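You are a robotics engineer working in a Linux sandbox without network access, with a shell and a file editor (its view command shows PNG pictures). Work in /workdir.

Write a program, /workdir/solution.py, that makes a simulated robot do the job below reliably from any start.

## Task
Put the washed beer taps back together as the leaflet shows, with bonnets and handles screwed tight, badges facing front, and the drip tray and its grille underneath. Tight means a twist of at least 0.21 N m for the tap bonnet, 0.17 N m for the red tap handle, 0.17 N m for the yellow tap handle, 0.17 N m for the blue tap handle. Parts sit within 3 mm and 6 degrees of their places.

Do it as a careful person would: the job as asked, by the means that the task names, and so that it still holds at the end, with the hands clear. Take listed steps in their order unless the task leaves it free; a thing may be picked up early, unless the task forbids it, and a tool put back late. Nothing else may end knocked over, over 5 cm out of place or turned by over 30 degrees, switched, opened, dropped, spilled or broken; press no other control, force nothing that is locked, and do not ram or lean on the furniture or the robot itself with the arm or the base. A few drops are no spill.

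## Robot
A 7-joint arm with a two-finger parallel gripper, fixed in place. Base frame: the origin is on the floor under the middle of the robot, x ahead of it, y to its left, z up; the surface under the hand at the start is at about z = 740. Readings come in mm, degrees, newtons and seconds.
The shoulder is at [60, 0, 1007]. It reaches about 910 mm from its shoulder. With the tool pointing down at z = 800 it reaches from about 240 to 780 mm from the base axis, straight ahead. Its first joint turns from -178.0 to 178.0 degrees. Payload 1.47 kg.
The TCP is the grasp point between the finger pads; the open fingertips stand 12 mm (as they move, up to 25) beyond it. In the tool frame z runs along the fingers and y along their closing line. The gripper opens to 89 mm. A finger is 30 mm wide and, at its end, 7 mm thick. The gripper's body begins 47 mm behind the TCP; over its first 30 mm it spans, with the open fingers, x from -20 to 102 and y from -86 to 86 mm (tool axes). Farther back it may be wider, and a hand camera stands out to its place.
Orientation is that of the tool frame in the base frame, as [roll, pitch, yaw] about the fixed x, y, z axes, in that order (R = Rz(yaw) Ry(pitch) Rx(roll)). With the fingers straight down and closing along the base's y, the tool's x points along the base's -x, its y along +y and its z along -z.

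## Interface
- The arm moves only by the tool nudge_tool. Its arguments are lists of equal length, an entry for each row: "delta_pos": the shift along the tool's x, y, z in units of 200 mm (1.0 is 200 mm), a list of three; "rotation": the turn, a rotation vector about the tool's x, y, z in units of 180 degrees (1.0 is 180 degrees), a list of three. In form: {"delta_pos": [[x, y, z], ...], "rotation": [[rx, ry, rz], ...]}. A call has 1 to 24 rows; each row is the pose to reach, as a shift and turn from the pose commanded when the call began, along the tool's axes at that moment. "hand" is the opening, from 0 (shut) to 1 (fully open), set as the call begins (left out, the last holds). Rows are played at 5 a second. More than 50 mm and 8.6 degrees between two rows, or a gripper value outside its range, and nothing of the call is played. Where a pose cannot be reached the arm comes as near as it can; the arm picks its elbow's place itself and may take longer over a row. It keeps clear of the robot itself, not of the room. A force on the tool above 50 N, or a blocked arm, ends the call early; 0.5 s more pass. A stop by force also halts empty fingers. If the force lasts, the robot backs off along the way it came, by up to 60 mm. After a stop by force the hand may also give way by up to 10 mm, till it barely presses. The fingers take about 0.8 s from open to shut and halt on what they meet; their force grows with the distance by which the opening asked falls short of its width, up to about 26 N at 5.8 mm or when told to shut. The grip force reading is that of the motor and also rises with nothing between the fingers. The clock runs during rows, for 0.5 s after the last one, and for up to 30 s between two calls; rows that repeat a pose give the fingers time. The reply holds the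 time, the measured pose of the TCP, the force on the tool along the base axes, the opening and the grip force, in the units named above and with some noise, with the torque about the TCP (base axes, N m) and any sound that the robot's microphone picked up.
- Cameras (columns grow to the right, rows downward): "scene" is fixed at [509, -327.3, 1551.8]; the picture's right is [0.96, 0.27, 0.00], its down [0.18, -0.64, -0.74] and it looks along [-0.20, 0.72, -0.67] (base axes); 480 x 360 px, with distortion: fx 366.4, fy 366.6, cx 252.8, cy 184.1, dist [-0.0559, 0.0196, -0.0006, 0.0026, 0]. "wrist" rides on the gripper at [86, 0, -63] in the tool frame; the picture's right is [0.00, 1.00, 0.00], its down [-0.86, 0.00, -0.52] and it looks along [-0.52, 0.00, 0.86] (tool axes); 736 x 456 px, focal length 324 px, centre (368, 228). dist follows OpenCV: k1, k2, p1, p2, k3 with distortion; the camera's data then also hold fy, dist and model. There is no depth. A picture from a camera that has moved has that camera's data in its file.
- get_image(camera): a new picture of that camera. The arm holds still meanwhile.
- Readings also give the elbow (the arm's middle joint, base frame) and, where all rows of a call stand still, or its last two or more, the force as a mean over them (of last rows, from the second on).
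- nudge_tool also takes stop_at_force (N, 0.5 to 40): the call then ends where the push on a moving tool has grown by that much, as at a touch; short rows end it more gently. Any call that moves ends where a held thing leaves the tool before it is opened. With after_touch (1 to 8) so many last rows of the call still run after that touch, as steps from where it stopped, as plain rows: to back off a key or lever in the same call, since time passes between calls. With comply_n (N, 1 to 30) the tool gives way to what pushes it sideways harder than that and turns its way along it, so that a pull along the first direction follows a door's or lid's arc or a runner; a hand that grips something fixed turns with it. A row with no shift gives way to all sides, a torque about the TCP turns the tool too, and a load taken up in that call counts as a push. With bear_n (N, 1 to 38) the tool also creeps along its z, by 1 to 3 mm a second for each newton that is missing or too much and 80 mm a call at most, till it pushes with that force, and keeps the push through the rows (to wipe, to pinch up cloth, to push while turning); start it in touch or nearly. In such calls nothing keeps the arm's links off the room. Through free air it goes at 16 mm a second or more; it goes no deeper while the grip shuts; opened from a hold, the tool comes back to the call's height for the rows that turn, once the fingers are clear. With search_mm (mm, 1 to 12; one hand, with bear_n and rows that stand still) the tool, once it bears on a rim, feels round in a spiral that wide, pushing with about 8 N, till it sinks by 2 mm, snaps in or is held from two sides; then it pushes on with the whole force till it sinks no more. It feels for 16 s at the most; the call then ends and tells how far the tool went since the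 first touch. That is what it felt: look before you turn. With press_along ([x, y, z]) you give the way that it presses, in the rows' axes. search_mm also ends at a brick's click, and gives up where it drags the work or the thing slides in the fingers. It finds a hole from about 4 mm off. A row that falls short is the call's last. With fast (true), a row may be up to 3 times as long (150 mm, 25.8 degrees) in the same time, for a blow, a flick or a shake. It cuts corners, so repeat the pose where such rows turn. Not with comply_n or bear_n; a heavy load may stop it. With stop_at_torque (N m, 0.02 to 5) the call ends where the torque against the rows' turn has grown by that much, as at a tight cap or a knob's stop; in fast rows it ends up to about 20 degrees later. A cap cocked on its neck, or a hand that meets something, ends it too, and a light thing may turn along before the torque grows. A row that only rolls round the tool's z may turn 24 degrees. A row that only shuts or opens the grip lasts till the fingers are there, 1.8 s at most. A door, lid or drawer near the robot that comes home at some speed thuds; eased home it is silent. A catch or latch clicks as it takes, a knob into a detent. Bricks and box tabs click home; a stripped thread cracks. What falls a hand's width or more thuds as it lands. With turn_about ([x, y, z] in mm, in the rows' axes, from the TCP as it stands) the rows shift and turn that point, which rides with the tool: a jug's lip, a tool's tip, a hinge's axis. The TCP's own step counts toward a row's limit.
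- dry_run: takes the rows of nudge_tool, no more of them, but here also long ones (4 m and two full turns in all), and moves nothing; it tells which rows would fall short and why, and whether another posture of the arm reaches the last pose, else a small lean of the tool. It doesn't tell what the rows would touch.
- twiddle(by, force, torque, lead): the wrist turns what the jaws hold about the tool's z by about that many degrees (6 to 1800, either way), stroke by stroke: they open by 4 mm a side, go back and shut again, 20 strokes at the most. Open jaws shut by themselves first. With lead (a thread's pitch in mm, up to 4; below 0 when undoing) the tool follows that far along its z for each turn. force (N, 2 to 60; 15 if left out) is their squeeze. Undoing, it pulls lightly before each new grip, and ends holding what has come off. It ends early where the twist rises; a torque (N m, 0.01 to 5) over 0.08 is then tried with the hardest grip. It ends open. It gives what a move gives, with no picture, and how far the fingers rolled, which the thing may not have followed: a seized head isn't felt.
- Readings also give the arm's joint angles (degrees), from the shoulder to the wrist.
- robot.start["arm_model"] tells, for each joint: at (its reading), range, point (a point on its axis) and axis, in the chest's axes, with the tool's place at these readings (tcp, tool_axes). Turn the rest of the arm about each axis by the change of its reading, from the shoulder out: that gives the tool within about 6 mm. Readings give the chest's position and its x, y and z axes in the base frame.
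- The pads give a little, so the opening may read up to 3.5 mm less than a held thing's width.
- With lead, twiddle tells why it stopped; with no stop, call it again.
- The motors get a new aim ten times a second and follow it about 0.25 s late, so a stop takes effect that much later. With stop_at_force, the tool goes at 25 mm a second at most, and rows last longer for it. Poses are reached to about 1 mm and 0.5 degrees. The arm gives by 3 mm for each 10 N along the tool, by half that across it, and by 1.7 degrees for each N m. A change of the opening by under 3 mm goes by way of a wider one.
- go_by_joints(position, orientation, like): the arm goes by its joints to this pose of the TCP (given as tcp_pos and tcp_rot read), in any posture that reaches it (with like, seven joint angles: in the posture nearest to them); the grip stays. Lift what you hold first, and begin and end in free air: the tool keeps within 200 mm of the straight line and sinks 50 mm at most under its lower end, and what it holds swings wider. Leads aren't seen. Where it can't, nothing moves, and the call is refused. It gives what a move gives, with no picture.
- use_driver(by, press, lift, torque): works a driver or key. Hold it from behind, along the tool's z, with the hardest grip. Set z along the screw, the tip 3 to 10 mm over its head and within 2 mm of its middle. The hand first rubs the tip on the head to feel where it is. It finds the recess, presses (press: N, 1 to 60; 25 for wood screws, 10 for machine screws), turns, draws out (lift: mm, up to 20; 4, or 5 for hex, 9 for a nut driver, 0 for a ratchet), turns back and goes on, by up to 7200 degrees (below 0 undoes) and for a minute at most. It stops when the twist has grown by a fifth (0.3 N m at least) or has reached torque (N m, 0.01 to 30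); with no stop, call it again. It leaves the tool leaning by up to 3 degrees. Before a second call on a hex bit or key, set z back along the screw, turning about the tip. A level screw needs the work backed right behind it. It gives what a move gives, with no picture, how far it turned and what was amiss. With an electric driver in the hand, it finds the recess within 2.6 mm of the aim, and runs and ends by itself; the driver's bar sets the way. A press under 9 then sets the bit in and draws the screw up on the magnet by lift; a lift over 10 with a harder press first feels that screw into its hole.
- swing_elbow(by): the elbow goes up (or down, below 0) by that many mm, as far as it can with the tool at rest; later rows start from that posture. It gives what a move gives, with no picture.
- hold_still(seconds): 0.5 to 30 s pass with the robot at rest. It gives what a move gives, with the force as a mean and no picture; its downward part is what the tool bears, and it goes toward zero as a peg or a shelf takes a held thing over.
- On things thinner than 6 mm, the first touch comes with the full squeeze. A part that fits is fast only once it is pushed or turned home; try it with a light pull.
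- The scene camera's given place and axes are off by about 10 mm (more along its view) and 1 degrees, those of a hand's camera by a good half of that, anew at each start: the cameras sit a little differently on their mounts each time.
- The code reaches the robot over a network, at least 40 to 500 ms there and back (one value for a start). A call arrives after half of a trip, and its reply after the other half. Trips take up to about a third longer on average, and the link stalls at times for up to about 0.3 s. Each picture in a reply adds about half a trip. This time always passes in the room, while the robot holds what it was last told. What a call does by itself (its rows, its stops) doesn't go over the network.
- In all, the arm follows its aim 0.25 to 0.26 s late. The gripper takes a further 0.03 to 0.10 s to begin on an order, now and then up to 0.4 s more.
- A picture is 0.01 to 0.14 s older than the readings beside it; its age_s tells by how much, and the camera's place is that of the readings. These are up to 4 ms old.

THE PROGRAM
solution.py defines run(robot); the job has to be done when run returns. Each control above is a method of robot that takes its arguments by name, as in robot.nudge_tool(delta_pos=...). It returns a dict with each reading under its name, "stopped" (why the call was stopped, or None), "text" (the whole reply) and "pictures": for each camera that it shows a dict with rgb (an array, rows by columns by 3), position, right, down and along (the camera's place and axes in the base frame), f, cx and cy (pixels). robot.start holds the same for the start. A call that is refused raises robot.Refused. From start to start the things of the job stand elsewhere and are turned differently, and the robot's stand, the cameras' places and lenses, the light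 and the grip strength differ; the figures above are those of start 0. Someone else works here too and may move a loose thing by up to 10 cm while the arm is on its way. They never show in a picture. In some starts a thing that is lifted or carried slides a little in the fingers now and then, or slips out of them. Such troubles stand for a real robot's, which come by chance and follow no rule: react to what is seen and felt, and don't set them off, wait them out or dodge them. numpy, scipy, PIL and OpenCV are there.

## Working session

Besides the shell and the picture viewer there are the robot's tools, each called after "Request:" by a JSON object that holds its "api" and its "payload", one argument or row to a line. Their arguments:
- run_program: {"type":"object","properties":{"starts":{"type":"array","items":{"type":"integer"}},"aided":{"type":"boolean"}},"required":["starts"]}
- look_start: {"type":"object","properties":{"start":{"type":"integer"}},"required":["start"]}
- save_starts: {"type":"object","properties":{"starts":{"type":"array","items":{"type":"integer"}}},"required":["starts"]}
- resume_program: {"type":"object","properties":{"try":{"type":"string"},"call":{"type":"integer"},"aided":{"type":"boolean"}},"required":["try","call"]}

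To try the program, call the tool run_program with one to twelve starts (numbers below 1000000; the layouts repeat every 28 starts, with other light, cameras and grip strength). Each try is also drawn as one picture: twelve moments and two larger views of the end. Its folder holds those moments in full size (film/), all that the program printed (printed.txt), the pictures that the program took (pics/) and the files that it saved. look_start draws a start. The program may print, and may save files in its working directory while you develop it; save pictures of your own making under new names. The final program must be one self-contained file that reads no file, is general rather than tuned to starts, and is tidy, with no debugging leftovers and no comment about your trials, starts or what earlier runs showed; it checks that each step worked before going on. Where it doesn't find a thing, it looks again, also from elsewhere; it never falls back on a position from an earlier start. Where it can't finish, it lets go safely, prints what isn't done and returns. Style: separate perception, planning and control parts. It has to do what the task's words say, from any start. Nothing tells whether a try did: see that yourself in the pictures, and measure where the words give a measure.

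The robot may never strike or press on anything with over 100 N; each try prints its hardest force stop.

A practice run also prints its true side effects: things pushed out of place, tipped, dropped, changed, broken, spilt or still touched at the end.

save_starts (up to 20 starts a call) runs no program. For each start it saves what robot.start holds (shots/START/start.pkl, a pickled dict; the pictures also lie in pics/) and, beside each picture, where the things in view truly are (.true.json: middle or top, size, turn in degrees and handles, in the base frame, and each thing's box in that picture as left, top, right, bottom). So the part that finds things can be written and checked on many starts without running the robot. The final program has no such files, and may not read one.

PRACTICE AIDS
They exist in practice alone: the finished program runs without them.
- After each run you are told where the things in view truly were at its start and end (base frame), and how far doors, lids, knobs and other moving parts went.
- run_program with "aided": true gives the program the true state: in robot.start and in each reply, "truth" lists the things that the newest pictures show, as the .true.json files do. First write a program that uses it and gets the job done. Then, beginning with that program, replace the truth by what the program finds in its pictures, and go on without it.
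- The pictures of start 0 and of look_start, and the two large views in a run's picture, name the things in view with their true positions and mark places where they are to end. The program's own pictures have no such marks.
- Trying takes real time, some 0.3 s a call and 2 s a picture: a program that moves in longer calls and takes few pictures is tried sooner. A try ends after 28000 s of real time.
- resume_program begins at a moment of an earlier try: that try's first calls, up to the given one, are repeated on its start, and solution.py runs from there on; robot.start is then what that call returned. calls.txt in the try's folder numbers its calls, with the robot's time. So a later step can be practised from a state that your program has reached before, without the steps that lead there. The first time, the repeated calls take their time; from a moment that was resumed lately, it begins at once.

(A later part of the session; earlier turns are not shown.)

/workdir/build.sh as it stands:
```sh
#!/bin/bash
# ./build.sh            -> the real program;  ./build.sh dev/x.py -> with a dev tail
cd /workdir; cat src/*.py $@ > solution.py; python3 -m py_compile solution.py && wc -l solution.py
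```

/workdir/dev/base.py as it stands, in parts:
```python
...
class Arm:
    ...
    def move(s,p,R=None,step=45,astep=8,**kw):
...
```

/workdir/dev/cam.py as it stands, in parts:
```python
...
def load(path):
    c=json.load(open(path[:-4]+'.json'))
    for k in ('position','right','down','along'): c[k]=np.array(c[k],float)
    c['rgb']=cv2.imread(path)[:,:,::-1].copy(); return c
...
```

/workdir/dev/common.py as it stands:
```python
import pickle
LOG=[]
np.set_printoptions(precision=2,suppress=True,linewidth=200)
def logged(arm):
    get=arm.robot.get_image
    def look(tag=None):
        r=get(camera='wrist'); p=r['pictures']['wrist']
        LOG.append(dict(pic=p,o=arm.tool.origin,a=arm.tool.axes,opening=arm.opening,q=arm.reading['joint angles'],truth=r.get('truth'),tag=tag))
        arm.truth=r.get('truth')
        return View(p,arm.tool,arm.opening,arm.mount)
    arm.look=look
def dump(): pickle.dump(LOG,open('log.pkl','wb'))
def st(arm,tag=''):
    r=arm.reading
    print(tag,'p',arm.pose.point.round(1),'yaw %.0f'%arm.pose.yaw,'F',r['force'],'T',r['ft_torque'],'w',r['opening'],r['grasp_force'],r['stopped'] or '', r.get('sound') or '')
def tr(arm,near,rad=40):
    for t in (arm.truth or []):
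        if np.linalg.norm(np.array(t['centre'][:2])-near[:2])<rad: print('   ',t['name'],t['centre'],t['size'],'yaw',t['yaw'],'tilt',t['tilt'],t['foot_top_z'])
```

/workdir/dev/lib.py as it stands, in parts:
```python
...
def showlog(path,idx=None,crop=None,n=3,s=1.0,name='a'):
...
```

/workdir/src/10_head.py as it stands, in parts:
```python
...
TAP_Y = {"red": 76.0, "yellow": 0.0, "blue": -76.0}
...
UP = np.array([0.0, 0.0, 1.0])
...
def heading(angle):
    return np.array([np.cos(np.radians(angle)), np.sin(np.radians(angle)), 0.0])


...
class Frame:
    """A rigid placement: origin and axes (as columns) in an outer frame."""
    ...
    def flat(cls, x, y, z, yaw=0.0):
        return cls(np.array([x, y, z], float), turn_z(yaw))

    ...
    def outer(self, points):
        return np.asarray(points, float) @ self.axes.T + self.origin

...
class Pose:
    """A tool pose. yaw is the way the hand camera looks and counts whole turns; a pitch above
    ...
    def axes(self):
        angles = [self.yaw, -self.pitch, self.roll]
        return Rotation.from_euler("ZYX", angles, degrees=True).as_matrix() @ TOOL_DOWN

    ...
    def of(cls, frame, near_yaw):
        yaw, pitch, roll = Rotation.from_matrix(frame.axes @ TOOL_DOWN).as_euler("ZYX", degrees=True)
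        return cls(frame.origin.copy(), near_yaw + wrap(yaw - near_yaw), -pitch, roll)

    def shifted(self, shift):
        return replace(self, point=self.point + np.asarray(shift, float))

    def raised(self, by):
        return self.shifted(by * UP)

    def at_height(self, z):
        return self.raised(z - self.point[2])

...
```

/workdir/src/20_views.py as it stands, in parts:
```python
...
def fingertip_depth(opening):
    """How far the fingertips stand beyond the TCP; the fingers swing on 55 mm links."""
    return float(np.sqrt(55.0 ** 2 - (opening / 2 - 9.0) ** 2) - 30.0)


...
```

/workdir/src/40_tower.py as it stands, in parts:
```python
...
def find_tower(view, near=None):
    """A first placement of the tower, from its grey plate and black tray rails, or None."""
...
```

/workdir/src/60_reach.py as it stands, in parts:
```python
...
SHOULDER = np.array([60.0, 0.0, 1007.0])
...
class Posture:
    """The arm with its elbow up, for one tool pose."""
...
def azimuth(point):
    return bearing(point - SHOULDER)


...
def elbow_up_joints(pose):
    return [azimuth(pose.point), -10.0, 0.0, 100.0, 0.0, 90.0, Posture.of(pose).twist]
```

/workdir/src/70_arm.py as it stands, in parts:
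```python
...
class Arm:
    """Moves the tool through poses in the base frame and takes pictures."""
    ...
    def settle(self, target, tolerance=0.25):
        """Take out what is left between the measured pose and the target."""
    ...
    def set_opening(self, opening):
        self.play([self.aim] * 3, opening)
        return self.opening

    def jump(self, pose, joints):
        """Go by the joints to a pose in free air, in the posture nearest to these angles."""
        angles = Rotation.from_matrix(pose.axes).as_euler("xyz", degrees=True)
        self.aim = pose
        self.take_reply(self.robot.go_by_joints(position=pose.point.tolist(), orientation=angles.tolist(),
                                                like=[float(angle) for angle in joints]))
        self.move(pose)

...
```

Request:
{"api": "run_program", "payload": {
  "starts": [32,4],
  "aided": true
}}

```text
start 32: the program ran to its end; ended at 389 s after 164 calls; force stops 0; side effects: none; picture: runs/016_start32/film.png
truly, at the start (base frame, mm): ball washer middle [586.0, 25.0, 745.0], turned -134.0 degrees; seal ring middle [483.0, -241.0, 744.0], turned -79.0 degrees; brass collar middle [393.0, -87.0, 746.0], turned -58.0 degrees; red badge middle [484.0, 431.0, 785.0], turned -85.0 degrees; ball washer middle [620.0, -247.0, 745.0], turned 50.0 degrees; seal ring middle [307.0, -71.0, 744.0], turned 168.0 degrees; brass collar middle [466.0, -5.0, 746.0], turned -122.0 degrees; yellow badge middle [564.0, 438.0, 785.0], turned -85.0 degrees; ball washer middle [413.0, -134.0, 745.0], turned 43.0 degrees; seal ring middle [419.0, -20.0, 744.0], turned 40.0 degrees; brass collar middle [435.0, -223.0, 746.0], turned -151.0 degrees; blue badge middle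 [405.0, 425.0, 785.0], turned -85.0 degrees; drip tray middle [383.0, 160.0, 752.0], turned -88.0 degrees; drip grille middle [652.0, -103.0, 751.0], turned -90.0 degrees; tap bonnet middle [546.0, -23.0, 755.0], turned 55.0 degrees; red tap handle middle [410.0, 344.0, 796.0], turned 147.0 degrees
truly, at the end (base frame, mm): ball washer middle [586.0, 25.0, 745.0], turned -134.0 degrees; seal ring middle [483.0, -241.0, 744.0], turned -79.0 degrees; brass collar middle [553.0, 89.0, 977.0], turned -59.0 degrees; red badge middle [484.0, 431.0, 785.0], turned -85.0 degrees; ball washer middle [620.0, -247.0, 745.0], turned 50.0 degrees; seal ring middle [307.0, -71.0, 744.0], turned 168.0 degrees; brass collar middle [466.0, -5.0, 746.0], turned -122.0 degrees; yellow badge middle [564.0, 438.0, 785.0], turned -85.0 degrees; ball washer middle [413.0, -134.0, 745.0], turned 43.0 degrees; seal ring middle [419.0, -20.0, 744.0], turned 40.0 degrees; brass collar middle [435.0, -223.0, 746.0], turned -151.0 degrees; blue badge middle [405.0, 425.0, 785.0], turned -85.0 degrees; drip tray middle [383.0, 160.0, 752.0], turned -88.0 degrees; drip grille middle [652.0, -103.0, 751.0], turned -90.0 degrees; tap bonnet middle [553.0, 89.0, 956.0], turned 127.0 degrees; red tap handle middle [410.0, 343.0, 796.0], turned 147.0 degrees
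shut p [545.2 -23.  776.3] yaw -160 F [0.0, -1.1, 0.2] T [0.02, 0.02, 0.05] w 29.6 20.1  
   foot height 205.8282522686534
tw yaw 90 z 979.5 0.0 [0.5, -0.6, -0.1] 45.2 0.0 [(958.0, 128.0, 0)]  []
tw yaw 161 z 978.6 0.0 [-0.4, 0.2, -0.2] 44.8 0.0 [(956.0, 145.0, 0)] the twist at the wrist rose to the torque asked for []
2/row yaw -130 z 977.6 0.19 [-4.0, 0.5, 0.3] 29.6 19.6 [(956.0, 132.0, 0)]  []
6/row yaw -150 z 978.7 -0.01 [-1.4, -0.3, -0.6] 29.1 19.8 [(956.0, 132.0, 0)]  []
22/row yaw -178 z 978.8 0.0 [0.6, -1.4, -0.2] 30.0 20.2 [(956.0, 127.0, 0)]  []
22/row deep yaw -178 z 970.2 0.09 [0.1, -1.9, -0.3] 30.2 19.8 [(956.0, 126.0, 0)]  []
22/row .4 yaw -178 z 978.6 0.04 [0.7, 0.2, 0.3] 30.1 19.6 [(956.0, 127.0, 0)]  []
tw .4 yaw 70 z 978.2 0.02 [-0.3, 0.5, 0.1] 45.1 0.1 [(956.0, 127.0, 0)]  []
shut p [393.7 -87.3 766.4] yaw -90 F [-0.1, 0.4, 0.0] T [0.01, 0.01, 0.04] w 18.0 20.1  
   foot height 230.79999999999995
shut p [346.6 324.1 840.1] yaw -90 F [0.6, 1.4, -0.4] T [-0.02, -0.04, -0.01] w 24.9 20.2  
   foot height 246.581879129016
tw yaw 90 z 1070.1 0.0 [-0.1, 0.1, 0.4] 37.6 0.0 []  []
tw yaw 140 z 1068.9 -0.04 [-0.3, 0.4, 0.4] 37.6 0.1 [] the twist at the wrist rose to the torque asked for []
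2/row yaw -130 z 1069.2 0.16 [-2.1, 1.6, 0.0] 24.8 19.7 []  []
6/row yaw -150 z 1067.9 0.21 [0.0, 0.3, -0.1] 24.9 19.6 []  []
22/row yaw -178 z 1069.0 0.01 [-2.3, 2.2, 1.0] 24.5 19.8 []  []
22/row deep yaw -178 z 1061.1 0.15 [0.0, 0.1, 0.1] 24.5 19.4 []  []
22/row .4 yaw -178 z 1068.3 0.2 [-2.0, 2.9, 0.1] 24.8 19.8 []  []
tw .4 yaw 70 z 1068.7 0.02 [0.8, -0.1, -0.8] 37.7 0.1 []  []

start 4: the program ran to its end; ended at 389 s after 164 calls; force stops 0; side effects: none; picture: runs/016_start4/film.png
truly, at the start (base frame, mm): ball washer middle [586.0, 25.0, 745.0], turned -134.0 degrees; seal ring middle [483.0, -241.0, 744.0], turned -79.0 degrees; brass collar middle [393.0, -87.0, 746.0], turned -58.0 degrees; red badge middle [484.0, 431.0, 785.0], turned -85.0 degrees; ball washer middle [620.0, -247.0, 745.0], turned 50.0 degrees; seal ring middle [307.0, -71.0, 744.0], turned 168.0 degrees; brass collar middle [466.0, -5.0, 746.0], turned -122.0 degrees; yellow badge middle [564.0, 438.0, 785.0], turned -85.0 degrees; ball washer middle [413.0, -134.0, 745.0], turned 43.0 degrees; seal ring middle [419.0, -20.0, 744.0], turned 40.0 degrees; brass collar middle [435.0, -223.0, 746.0], turned -151.0 degrees; blue badge middle [405.0, 425.0, 785.0], turned -85.0 degrees; drip tray middle [383.0, 160.0, 752.0], turned -88.0 degrees; drip grille middle [652.0, -103.0, 751.0], turned -90.0 degrees; tap bonnet middle [546.0, -23.0, 755.0], turned 55.0 degrees; red tap handle middle [410.0, 344.0, 796.0], turned 147.0 degrees
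truly, at the end (base frame, mm): ball washer middle [586.0, 25.0, 745.0], turned -134.0 degrees; seal ring middle [483.0, -241.0, 744.0], turned -79.0 degrees; brass collar middle [553.0, 89.0, 977.0], turned -57.0 degrees; red badge middle [484.0, 431.0, 785.0], turned -85.0 degrees; ball washer middle [620.0, -247.0, 745.0], turned 50.0 degrees; seal ring middle [307.0, -71.0, 744.0], turned 168.0 degrees; brass collar middle [466.0, -5.0, 746.0], turned -122.0 degrees; yellow badge middle [564.0, 438.0, 785.0], turned -85.0 degrees; ball washer middle [413.0, -134.0, 745.0], turned 43.0 degrees; seal ring middle [419.0, -20.0, 744.0], turned 40.0 degrees; brass collar middle [435.0, -223.0, 746.0], turned -151.0 degrees; blue badge middle [405.0, 425.0, 785.0], turned -85.0 degrees; drip tray middle [383.0, 160.0, 752.0], turned -88.0 degrees; drip grille middle [652.0, -103.0, 751.0], turned -90.0 degrees; tap bonnet middle [553.0, 89.0, 956.0], turned 126.0 degrees; red tap handle middle [410.0, 343.0, 796.0], turned 147.0 degrees
shut p [545.6 -22.6 776.8] yaw -160 F [-0.5, -0.2, -0.5] T [-0.02, 0.0, 0.02] w 29.3 28.2  
   foot height 206.02825226865343
tw yaw -270 z 979.9 -0.02 [-0.3, 0.0, 0.3] 45.0 0.1 [(958.0, 128.0, 0)]  []
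tw yaw -200 z 978.1 0.0 [0.2, -0.4, 0.5] 45.0 0.1 [(956.0, 144.0, 0)] the twist at the wrist rose to the torque asked for []
2/row yaw -129 z 977.7 0.29 [-2.1, -1.1, 0.6] 28.4 28.2 [(956.0, 126.0, 0)]  []
6/row yaw -100 z 977.8 0.16 [-0.9, -2.0, 0.0] 29.1 27.9 [(956.0, 126.0, 0)] stopped in row 4: the torque grew by the amount asked; the commanded pose is now the measu []
22/row yaw -107 z 978.2 -0.11 [-2.4, -1.5, 0.2] 29.3 27.5 [(956.0, 147.0, 0)] stopped in row 3: the torque grew by the amount asked; the commanded pose is now the measu []
22/row deep yaw -134 z 970.2 -0.06 [-0.3, -0.1, 0.2] 29.6 27.4 [(956.0, 126.0, 0)] stopped in row 3: the torque grew by the amount asked; the commanded pose is now the measu []
22/row .4 yaw -178 z 977.6 0.11 [-0.6, 0.0, -0.4] 30.0 27.5 [(956.0, 126.0, 0)]  []
tw .4 yaw -132 z 977.9 0.01 [0.7, 0.1, -1.1] 44.9 0.1 [(956.0, 126.0, 0)] the twist at the wrist rose to the torque asked for []
shut p [393.  -87.9 766.8] yaw -90 F [0.9, 0.0, 0.1] T [0.01, 0.0, -0.01] w 18.1 27.8  
   foot height 231.20000000000005
shut p [346.4 323.9 841.7] yaw -90 F [-0.1, 0.1, -0.3] T [-0.02, 0.0, 0.0] w 24.9 28.4  
   foot height 248.28187912901603
tw yaw 90 z 1072.1 0.03 [0.3, -0.5, -0.1] 37.4 0.0 []  []
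tw yaw 141 z 1070.5 0.02 [-0.3, -0.4, 0.7] 37.4 0.0 [] the twist at the wrist rose to the torque asked for []
2/row yaw -125 z 1071.2 -0.07 [0.6, 0.3, -0.4] 25.1 28.0 [] stopped in row 18: the torque grew by the amount asked; the commanded pose is now the meas []
6/row yaw -96 z 1071.1 -0.22 [-1.2, -0.2, -0.1] 24.8 28.2 [] stopped in row 3: the torque grew by the amount asked; the commanded pose is now the measu []
22/row yaw -108 z 1069.3 -0.13 [0.1, 0.5, -0.1] 24.7 28.6 [] stopped in row 3: the torque grew by the amount asked; the commanded pose is now the measu []
22/row deep yaw -100 z 1062.0 -0.17 [0.5, -0.3, 0.5] 25.1 28.4 [] stopped in row 2: the torque grew by the amount asked; the commanded pose is now the measu []
22/row .4 yaw -134 z 1069.7 -0.24 [-2.2, -0.4, 0.4] 24.7 27.9 [] stopped in row 3: the torque grew by the amount asked; the commanded pose is now the measu []
tw .4 yaw 70 z 1069.5 0.01 [0.5, 0.2, -0.2] 37.7 0.1 []  []
```

```bash
cd /workdir
cat > dev/x3.py <<'E'
def run(robot):
    try: go(robot)
    finally: dump()
def go(robot):
    arm=Arm(robot); logged(arm)
    print([(j['range']) for j in robot.start['arm_model']['joints']] if 'joints' in robot.start['arm_model'] else robot.start['arm_model'])
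    T=Frame.flat(625.15,164.8,740,0)
    pose=Pose(np.array([400,300,1100.]),-175); arm.jump(pose,elbow_up_joints(pose))
    def tn(name):
        print('   ',[(t['centre'],t['yaw'],t['tilt'],t['foot_top_z']) for t in arm.truth if t['name']==name])
    def weigh():
        r=robot.hold_still(seconds=2); print('weight',r['force'],r['ft_torque'],r['opening'])
    for col,xy in (('blue',(405,425)),('red',(484,431)),('yellow',(564,438))):
        g=Pose(np.array([*xy,795.]),-175,-30); back=-g.axes[:,2]*(fingertip_depth(58)-8); g=g.shifted(back)
        arm.move(arm.aim.at_height(1090),g.at_height(1090),g.raised(60),opening=68); arm.settle(g.raised(60)); arm.look('hover')
        arm.go(g,stop_at_force=5); arm.settle(g); arm.look('at'); arm.set_opening(0); st(arm,'shut')
        arm.go(g.raised(25),stop_at_force=15); st(arm,'lift'); arm.move(g.at_height(1090)); weigh(); arm.look('held'); tn(col+' badge')
        h=Pose(T.outer((0,TAP_Y[col],265)),-180,-30); h=h.shifted(-h.axes[:,2]*(fingertip_depth(58)-8))
        arm.move(h.at_height(1090),h.raised(18)); arm.settle(h.raised(18)); arm.look('over'); tn(col+' badge')
        arm.go(h.raised(-8),stop_at_force=8,step=8); st(arm,'in'); print('   depth',arm.pose.point-h.point,arm.reading['joint angles']); arm.look('in'); tn(col+' badge')
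        arm.set_opening(63); arm.move(arm.aim.raised(60),step=15); arm.look('after'); tn(col+' badge')
    # tray
    tray=Frame.flat(383,160,740,2)
    g=Pose(tray.outer((-44,0,5+fingertip_depth(2))),-88)
    arm.move(arm.aim.at_height(1100),g.at_height(1100),g.raised(45),opening=24); arm.settle(g.raised(45)); arm.look('tray hover')
    arm.go(g,stop_at_force=5); st(arm,'down'); arm.set_opening(0); st(arm,'shut'); arm.move(g.raised(25),step=15); weigh(); arm.look('tray held'); tn('drip tray')
    h=Pose(T.outer((-110-44-25,0,4+5+fingertip_depth(2))),-90)
    arm.go(h.raised(21),stop_at_force=8); st(arm,'over'); arm.look('tray over'); tn('drip tray')
    arm.go(h.raised(-5),stop_at_force=5,step=10); st(arm,'set'); arm.set_opening(16); arm.move(arm.aim.raised(40)); arm.look('tray set'); tn('drip tray')
    p=Pose(T.outer((-205,0,12+24)),-90,0,15)
    arm.move(p.raised(40),p,opening=0); arm.go(p.shifted((50,0,0)),stop_at_force=8,step=10); st(arm,'pushed'); arm.look('pushed'); tn('drip tray')
    arm.move(arm.aim.shifted((-25,0,0))); arm.move(replace(arm.aim,roll=0).shifted((-40,0,100)))
    # grille
    G=Frame.flat(652,-103,740,0)
    def fin(F,side,top):
        g=Pose(F.outer((-6,side*87,top+1.5)),F.yaw-180,-55); a=g.axes
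        return g.shifted(-a[:,2]*fingertip_depth(3)+a[:,0]*15)
    g=fin(G,-1,5)
    arm.move(Pose(np.array([420,-100,900.]),-180),g.shifted((-60,0,80)),g.raised(30),opening=24); arm.settle(g.raised(30)); arm.look('grille hover'); print(arm.reading['joint angles'])
    arm.go(g,stop_at_force=5); st(arm,'down'); arm.look('at'); arm.set_opening(0); st(arm,'shut'); arm.move(g.raised(50),step=15); weigh(); arm.look('grille held'); tn('drip grille')
    h=fin(Frame(T.outer((-110,0,0)),T.axes),-1,28)
    arm.move(g.shifted((-200,0,50)),h.shifted((-80,0,30)),step=25); print(arm.reading['joint angles']); arm.go(h.raised(20),stop_at_force=6); st(arm,'over'); arm.look('grille over'); tn('drip grille'); print(arm.reading['joint angles'])
    arm.go(h.raised(-12),stop_at_force=5,step=8); st(arm,'set'); print(arm.pose.point-h.point); arm.look('grille set'); tn('drip grille'); arm.set_opening(14); arm.move(arm.aim.shifted((-70,0,25)),step=15); arm.look('end'); tn('drip grille'); tn('drip tray')
E
./build.sh dev/common.py dev/x3.py
```

```text
718 solution.py
```

Request:
{"api": "run_program", "payload": {
  "starts": [32],
  "aided": true
}}

```text
start 32: the program ran to its end; ended at 172 s after 120 calls; force stops 0; side effects: none; picture: runs/017_start32/film.png
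truly, at the start (base frame, mm): ball washer middle [586.0, 25.0, 745.0], turned -134.0 degrees; seal ring middle [483.0, -241.0, 744.0], turned -79.0 degrees; brass collar middle [393.0, -87.0, 746.0], turned -58.0 degrees; red badge middle [484.0, 431.0, 785.0], turned -85.0 degrees; ball washer middle [620.0, -247.0, 745.0], turned 50.0 degrees; seal ring middle [307.0, -71.0, 744.0], turned 168.0 degrees; brass collar middle [466.0, -5.0, 746.0], turned -122.0 degrees; yellow badge middle [564.0, 438.0, 785.0], turned -85.0 degrees; ball washer middle [413.0, -134.0, 745.0], turned 43.0 degrees; seal ring middle [419.0, -20.0, 744.0], turned 40.0 degrees; brass collar middle [435.0, -223.0, 746.0], turned -151.0 degrees; blue badge middle [405.0, 425.0, 785.0], turned -85.0 degrees; drip tray middle [383.0, 160.0, 752.0], turned -88.0 degrees; drip grille middle [652.0, -103.0, 751.0], turned -90.0 degrees; tap bonnet middle [546.0, -23.0, 755.0], turned 55.0 degrees; red tap handle middle [410.0, 344.0, 796.0], turned 147.0 degrees
truly, at the end (base frame, mm): ball washer middle [586.0, 25.0, 745.0], turned -134.0 degrees; brass collar middle [393.0, -87.0, 746.0], turned -58.0 degrees; red badge middle [625.0, 241.0, 993.0], turned -90.0 degrees; brass collar middle [466.0, -5.0, 746.0], turned -122.0 degrees; yellow badge middle [625.0, 165.0, 993.0], turned -90.0 degrees; seal ring middle [419.0, -20.0, 744.0], turned 40.0 degrees; blue badge middle [625.0, 89.0, 993.0], turned -91.0 degrees; drip tray middle [519.0, 166.0, 757.0], turned -90.0 degrees; drip grille middle [514.0, 165.0, 775.0], turned -90.0 degrees; tap bonnet middle [546.0, -23.0, 755.0], turned 55.0 degrees; red tap handle middle [410.0, 344.0, 796.0], turned 147.0 degrees; tap bonnet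 middle [542.0, -80.0, 755.0], turned 93.0 degrees; yellow tap handle middle [484.0, 341.0, 796.0], turned 132.0 degrees; tap bonnet middle [555.0, -164.0, 755.0], turned 84.0 degrees; blue tap handle middle [347.0, 324.0, 796.0], turned 92.0 degrees; handle rest middle [422.0, 326.0, 754.0], turned -88.0 degrees
1012.0], -90.0, 1, [972.0, 1051.0])]
in p [ 618.8  164.6 1014.5] yaw -180 F [0.0, 3.3, 6.6] T [0.2, -0.08, 0.02] w 58.1 19.7  
   depth [ 0.27 -0.2  -1.96] [21.3, 1.8, -3.0, 118.5, -17.4, 31.3, 31.1]
    [([626.0, 165.0, 993.0], -90.0, 2, [954.0, 1032.0])]
    [([625.0, 165.0, 993.0], -90.0, 0, [954.0, 1032.0])]
down p [339.7 156.6 769.3] yaw -88 F [-0.4, 1.2, 0.8] T [-0.03, -0.06, -0.04] w 24.5 0.1 stopped in row 2: the force on the tool changed by as much as was asked; the commanded pose now lies on the row's line, as far along as the tool got 
shut p [339.7 156.6 769.3] yaw -88 F [-0.8, -0.1, 0.7] T [-0.14, -0.03, -0.01] w 3.0 17.4  
weight [-0.5, -1.1, -2.8] [-0.01, 0.09, -0.01] 3.0
    [([382.0, 163.0, 777.0], -88.0, 1, [764.0, 790.0])]
over p [447.7 165.7 795.8] yaw -90 F [-0.6, 0.3, -2.1] T [0.04, 0.1, 0.01] w 3.0 17.3  
    [([491.0, 168.0, 778.0], -90.0, 1, [765.0, 791.0])]
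set p [448.5 164.9 779. ] yaw -90 F [-0.1, -0.7, -1.0] T [0.17, -0.01, -0.03] w 3.0 17.7 stopped in row 3: the force on the tool changed by as much as was asked; the commanded pose now lies on the row's line, as far along as the tool got 
    [([493.0, 166.0, 762.0], -91.0, 3, [745.0, 779.0])]
pushed p [457.1 164.2 774.7] yaw -90 F [-0.9, -0.5, 0.6] T [0.01, 0.03, -0.01] w 0.0 16.2 stopped in row 5: the force on the tool changed by as much as was asked; the commanded pose now lies on the row's line, as far along as the tool got 
    [([519.0, 166.0, 757.0], -90.0, 0, [745.0, 769.0])]
[16.8, 34.3, -39.5, 121.4, 135.3, 38.1, -133.6]
down p [ 635.3 -190.7  773.6] yaw -180 F [0.4, 0.3, 0.8] T [-0.02, 0.01, 0.03] w 24.1 0.0  
shut p [ 635.2 -190.9  773.5] yaw -180 F [-0.5, -0.8, -0.8] T [-0.02, -0.01, -0.02] w 5.1 18.5  
weight [1.0, -1.0, -0.1] [-0.09, -0.01, 0.01] 5.1
    [([652.0, -102.0, 801.0], -90.0, 0, [789.0, 812.0])]
[131.5, 54.4, -83.3, 163.7, 168.9, 23.3, -100.8]
over p [497.2  76.4 816.1] yaw -180 F [0.3, 0.7, -0.8] T [-0.06, 0.01, 0.03] w 5.1 18.3  
    [([514.0, 166.0, 793.0], -90.0, 0, [781.0, 804.0])]
[110.0, 59.1, -76.4, 151.3, 161.7, 30.1, -97.3]
set p [497.8  76.  802.7] yaw -180 F [0.1, 0.7, -0.1] T [-0.05, 0.02, -0.02] w 5.1 18.0 stopped in row 3: the force on the tool changed by as much as was asked; the commanded pose now lies on the row's line, as far along as the tool got 
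[ 0.1  -1.8   6.87]
    [([514.0, 165.0, 780.0], -90.0, 6, [764.0, 795.0])]
    [([514.0, 165.0, 775.0], -90.0, 8, [759.0, 791.0])]
    [([519.0, 166.0, 757.0], -90.0, 0, [745.0, 769.0])]
```

```bash
cd /workdir && cut -c1-150 runs/017_start32/printed.txt | head -40
```

```text
{'at': [63.0, -36.04, -19.41, 104.08, -12.0, 109.97, -137.05], 'range': [[-175.0, 175.0], [-116.0, 118.0], [-175.0, 175.0], [-3.0, 181.0], [-175.0, 17
shut p [398.2 424.1 806. ] yaw -175 F [1.2, -0.5, 0.9] T [-0.01, -0.01, 0.0] w 57.5 19.6  
lift p [396.9 422.7 831.5] yaw -175 F [0.6, -0.9, -1.3] T [-0.02, 0.01, 0.03] w 57.5 19.9  
weight [0.2, 0.1, -0.5] [0.01, -0.02, 0.01] 57.5
    [([403.0, 425.0, 1067.0], -85.0, 0, [1028.0, 1106.0])]
    [([625.0, 89.0, 1013.0], -91.0, 0, [974.0, 1052.0])]
in p [ 618.9   88.7 1013.5] yaw -180 F [-0.8, -0.3, 5.6] T [0.05, -0.03, 0.02] w 58.0 19.7  
   depth [ 0.37 -0.1  -2.96] [24.4, -1.7, -14.3, 123.1, -11.9, 28.8, 19.2]
    [([626.0, 89.0, 993.0], -91.0, 1, [954.0, 1032.0])]
    [([625.0, 89.0, 993.0], -91.0, 0, [954.0, 1032.0])]
shut p [477.  430.  806.4] yaw -175 F [-0.1, 1.3, -0.5] T [-0.01, -0.03, 0.02] w 58.1 20.1  
lift p [476.8 429.8 831.6] yaw -175 F [0.4, 0.1, 0.3] T [0.0, -0.02, 0.0] w 58.1 20.1  
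weight [-0.7, -0.5, -0.7] [-0.08, 0.0, -0.03] 58.1
    [([485.0, 430.0, 1070.0], -85.0, 0, [1031.0, 1109.0])]
    [([627.0, 241.0, 1013.0], -90.0, 0, [974.0, 1053.0])]
in p [ 619.1  241.5 1014.2] yaw -180 F [0.1, -0.7, 1.1] T [-0.08, -0.01, 0.0] w 58.1 20.1 stopped in row 4: the force on the tool changed by as much a
   depth [ 0.57  0.7  -2.26] [27.1, 7.7, -0.7, 110.1, -22.4, 36.6, 41.6]
    [([627.0, 241.0, 993.0], -91.0, 3, [954.0, 1033.0])]
    [([625.0, 241.0, 993.0], -90.0, 0, [954.0, 1032.0])]
shut p [556.5 437.5 806.9] yaw -175 F [0.3, -0.6, 0.2] T [-0.01, -0.02, 0.03] w 58.1 19.5  
lift p [555.9 436.8 832.6] yaw -175 F [0.8, 0.4, -0.5] T [-0.04, 0.04, -0.02] w 58.1 19.7  
weight [0.1, -0.7, 0.4] [-0.01, -0.02, 0.0] 58.1
    [([564.0, 438.0, 1069.0], -85.0, 1, [1030.0, 1108.0])]
    [([626.0, 163.0, 1012.0], -90.0, 1, [972.0, 1051.0])]
in p [ 618.8  164.6 1014.5] yaw -180 F [0.0, 3.3, 6.6] T [0.2, -0.08, 0.02] w 58.1 19.7  
   depth [ 0.27 -0.2  -1.96] [21.3, 1.8, -3.0, 118.5, -17.4, 31.3, 31.1]
    [([626.0, 165.0, 993.0], -90.0, 2, [954.0, 1032.0])]
    [([625.0, 165.0, 993.0], -90.0, 0, [954.0, 1032.0])]
down p [339.7 156.6 769.3] yaw -88 F [-0.4, 1.2, 0.8] T [-0.03, -0.06, -0.04] w 24.5 0.1 stopped in row 2: the force on the tool changed by as much as
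shut p [339.7 156.6 769.3] yaw -88 F [-0.8, -0.1, 0.7] T [-0.14, -0.03, -0.01] w 3.0 17.4  
weight [-0.5, -1.1, -2.8] [-0.01, 0.09, -0.01] 3.0
    [([382.0, 163.0, 777.0], -88.0, 1, [764.0, 790.0])]
over p [447.7 165.7 795.8] yaw -90 F [-0.6, 0.3, -2.1] T [0.04, 0.1, 0.01] w 3.0 17.3  
    [([491.0, 168.0, 778.0], -90.0, 1, [765.0, 791.0])]
set p [448.5 164.9 779. ] yaw -90 F [-0.1, -0.7, -1.0] T [0.17, -0.01, -0.03] w 3.0 17.7 stopped in row 3: the force on the tool changed by as much as
    [([493.0, 166.0, 762.0], -91.0, 3, [745.0, 779.0])]
pushed p [457.1 164.2 774.7] yaw -90 F [-0.9, -0.5, 0.6] T [0.01, 0.03, -0.01] w 0.0 16.2 stopped in row 5: the force on the tool changed by as much a
    [([519.0, 166.0, 757.0], -90.0, 0, [745.0, 769.0])]
[16.8, 34.3, -39.5, 121.4, 135.3, 38.1, -133.6]
down p [ 635.3 -190.7  773.6] yaw -180 F [0.4, 0.3, 0.8] T [-0.02, 0.01, 0.03] w 24.1 0.0  
```

```bash
cd /workdir && head -1 runs/017_start32/printed.txt; python3 -c "
exec(open('/workdir/dev/lib.py').read())
V=showlog('017_start32/',[0,1,3,15,16,17,18,20,21,22,23,24,25,26,27],None,4,0.5)
print([(k,v.e['tag']) for k,v in enumerate(V)])"
```

```text
{'at': [63.0, -36.04, -19.41, 104.08, -12.0, 109.97, -137.05], 'range': [[-175.0, 175.0], [-116.0, 118.0], [-175.0, 175.0], [-3.0, 181.0], [-175.0, 175.0], [-95.0, 178.0], [-175.0, 175.0]], 'point': [[60.0, 0.0, 0.0], [60.0, 0.0, 0.0], [-18.3, -153.6, 236.9], [15.5, -125.8, 266.1], [243.1, 64.1, 454.3], [243.1, 64.1, 454.3], [298.8, 115.8, 357.3]], 'axis': [[0.0, 0.0, 1.0], [-0.891, 0.454, 0.0], [-0.2671, -0.5242, 0.8086], [-0.7184, 0.6676, 0.1955], [0.688, 0.6403, 0.3415], [-0.6813, 0.732, 0.0001], [-0.0001, 0.0001, -1.0]], 'slides': [False, False, False, False, False, False, False], 'tcp': [298.7, 115.9, 207.5], 'tool_axes': [[-1.0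, 0.0001, 0.0001], [0.0001, 1.0, 0.0001], [-0.0001, 0.0001, -1.0]]}
[(0, 'hover'), (1, 'at'), (2, 'held'), (3, 'over'), (4, 'in'), (5, 'after'), (6, 'hover'), (7, 'at'), (8, 'held'), (9, 'over'), (10, 'in'), (11, 'after'), (12, 'hover'), (13, 'at'), (14, 'held'), (15, 'over'), (16, 'in'), (17, 'after'), (18, 'tray hover'), (19, 'tray held'), (20, 'tray over'), (21, 'tray set'), (22, 'pushed'), (23, 'grille hover'), (24, 'at'), (25, 'grille held'), (26, 'grille over'), (27, 'grille set'), (28, 'end')]
```

View /workdir/v/a.png

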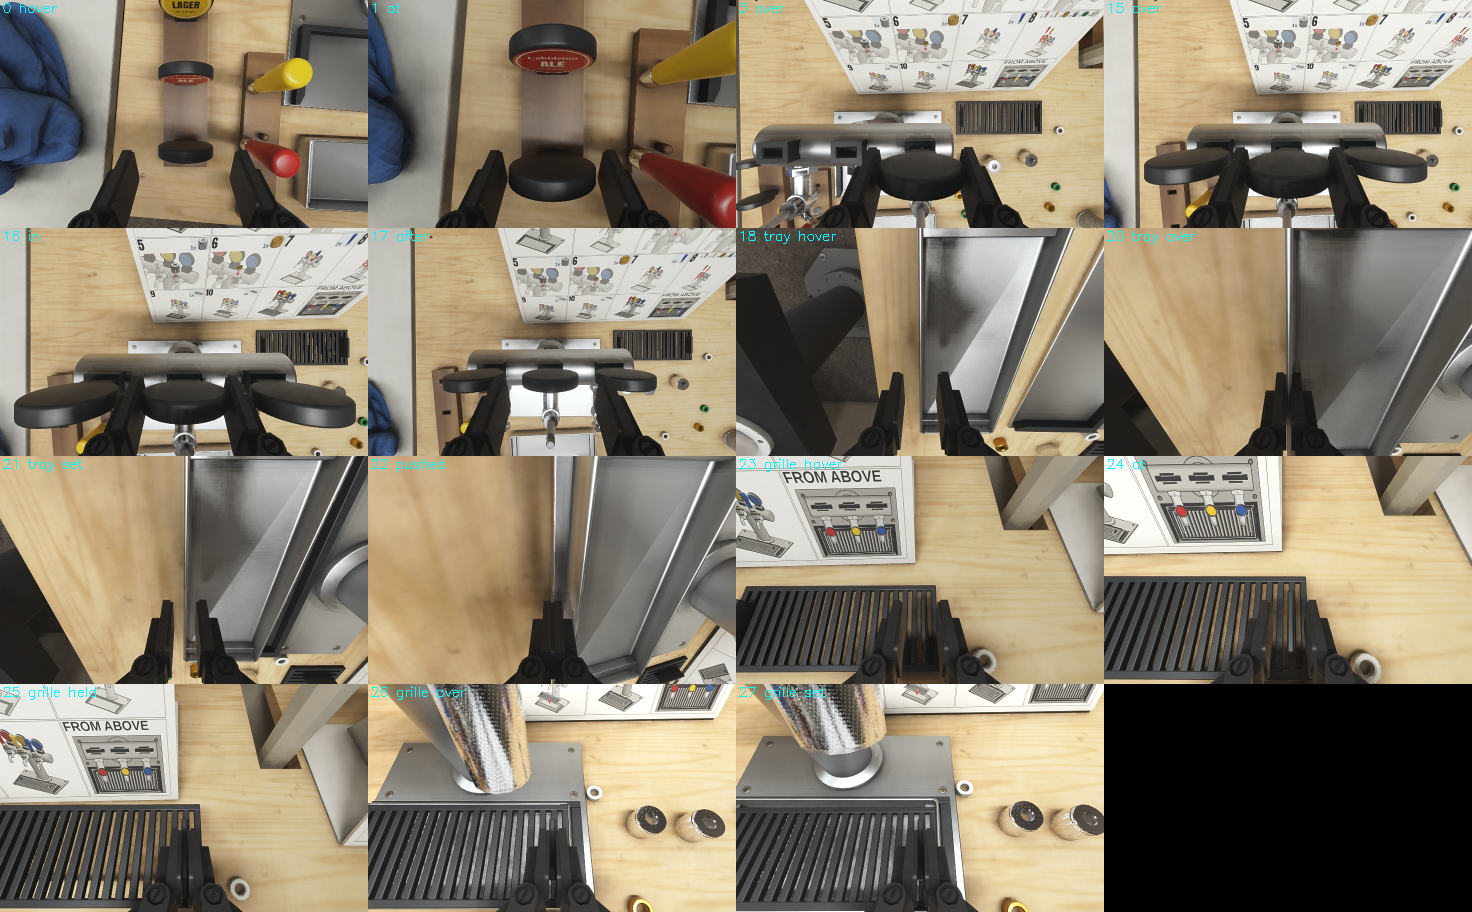

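View /workdir/runs/017_start32/film.png

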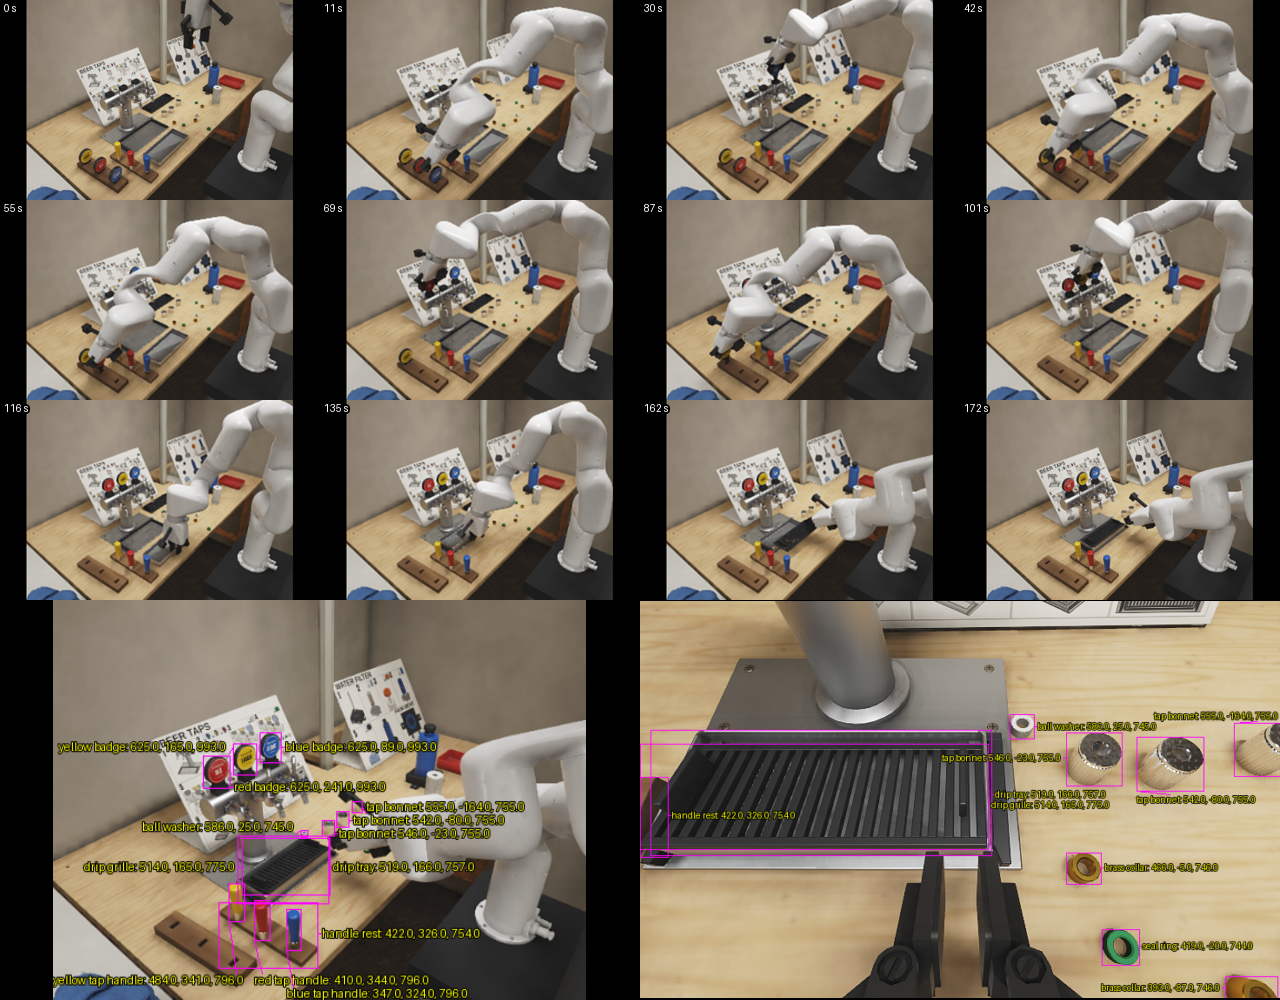

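```bash
cd /workdir
python3 -c "
import json;d=json.load(open('shots/4/pics/000_scene.true.json'));print(d.keys());d=json.load(open('shots/4/pics/000_wrist.true.json'));print([ (t['name'],t['centre'],t['size']) for t in d['things'] if 'ring' not in t['name']]); print({k for t in d['things'] for k in t})
import pickle
L=pickle.load(open('runs/017_start32/log.pkl','rb'))
S={}
for e in L:
    for t in e['truth']:
        if t['name'] not in S: S[t['name']]=t
for t in S.values():
    if not any(w in t['name'] for w in ('badge','ring','washer','collar')) or 'rest' in t['name']: print({k:v for k,v in t.items() if k!='box'})
"
```

```text
dict_keys(['time_s', 'things'])
[('ball washer', [586.0, 25.0, 745.0], [19.0, 18.0, 10.0]), ('brass collar', [393.0, -87.0, 746.0], [19.0, 18.0, 12.0]), ('red badge', [484.0, 431.0, 785.0], [58.0, 12.0, 78.0]), ('ball washer', [620.0, -247.0, 745.0], [19.0, 18.0, 10.0]), ('brass collar', [466.0, -5.0, 746.0], [19.0, 18.0, 12.0]), ('yellow badge', [564.0, 438.0, 785.0], [58.0, 12.0, 78.0]), ('ball washer', [413.0, -134.0, 745.0], [19.0, 18.0, 10.0]), ('brass collar', [435.0, -223.0, 746.0], [19.0, 18.0, 12.0]), ('blue badge', [405.0, 425.0, 785.0], [58.0, 12.0, 78.0]), ('drip tray', [383.0, 160.0, 752.0], [216.0, 90.0, 24.0]), ('drip grille', [652.0, -103.0, 751.0], [207.0, 81.0, 22.0]), ('tap bonnet', [546.0, -23.0, 755.0], [30.0, 30.0, 30.0]), ('red tap handle', [410.0, 344.0, 796.0], [25.0, 25.0, 84.0])]
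{'name', 'tilt', 'size', 'yaw', 'centre', 'foot_top_z', 'box'}
{'name': 'drip tray', 'centre': [383.0, 160.0, 752.0], 'size': [216.0, 90.0, 24.0], 'yaw': -88.0, 'tilt': 0, 'foot_top_z': [740.0, 764.0]}
{'name': 'drip grille', 'centre': [652.0, -103.0, 751.0], 'size': [207.0, 81.0, 22.0], 'yaw': -90.0, 'tilt': 0, 'foot_top_z': [740.0, 762.0]}
{'name': 'tap bonnet', 'centre': [546.0, -23.0, 755.0], 'size': [30.0, 30.0, 30.0], 'yaw': 55.0, 'tilt': 0, 'foot_top_z': [740.0, 769.0]}
{'name': 'red tap handle', 'centre': [410.0, 344.0, 796.0], 'size': [25.0, 25.0, 84.0], 'yaw': 147.0, 'tilt': 0, 'foot_top_z': [754.0, 838.0]}
```

```bash
cd /workdir
cat > dev/run_survey.py <<'E'
def run(robot):
    arm=Arm(robot); logged(arm)
    views=[]; tower=None
    for az in (20,60,-25):
        pose=Pose(SHOULDER*[1,1,0]+heading(az)*340+UP*1170,az-40)
        if not views: arm.jump(pose,elbow_up_joints(pose))
        else: arm.move(pose)
        views.append(arm.look())
        tower=find_tower(views[-1])
        if tower is not None: break
    if tower is None: print('no tower'); dump(); return
    for p,yaw,pitch in [((-215,30,330),-30,22),((-200,210,330),-60,10),((-230,-190,330),-50,0),((-230,-260,330),-130,-10),((-60,-290,310),-180,-28),((-15,0,320),-180,-30),((-150,230,320),-180,-20),((-250,130,330),-270,0),((-110,-190,330),-265,22)]:
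        pose=Pose(tower.outer(p),tower.yaw+yaw,pitch)
        while Posture.of(pose).stretch>625: pose=pose.shifted(-10*heading(azimuth(pose.point)))
        ok=arm.go(pose,rest=2); views.append(arm.look())
        if not ok: print('short',p)
    arm.set_opening(0); print('grip',arm.reading['grasp_force'])
    dump()
E
./build.sh dev/common.py dev/run_survey.py
```

```text
693 solution.py
```

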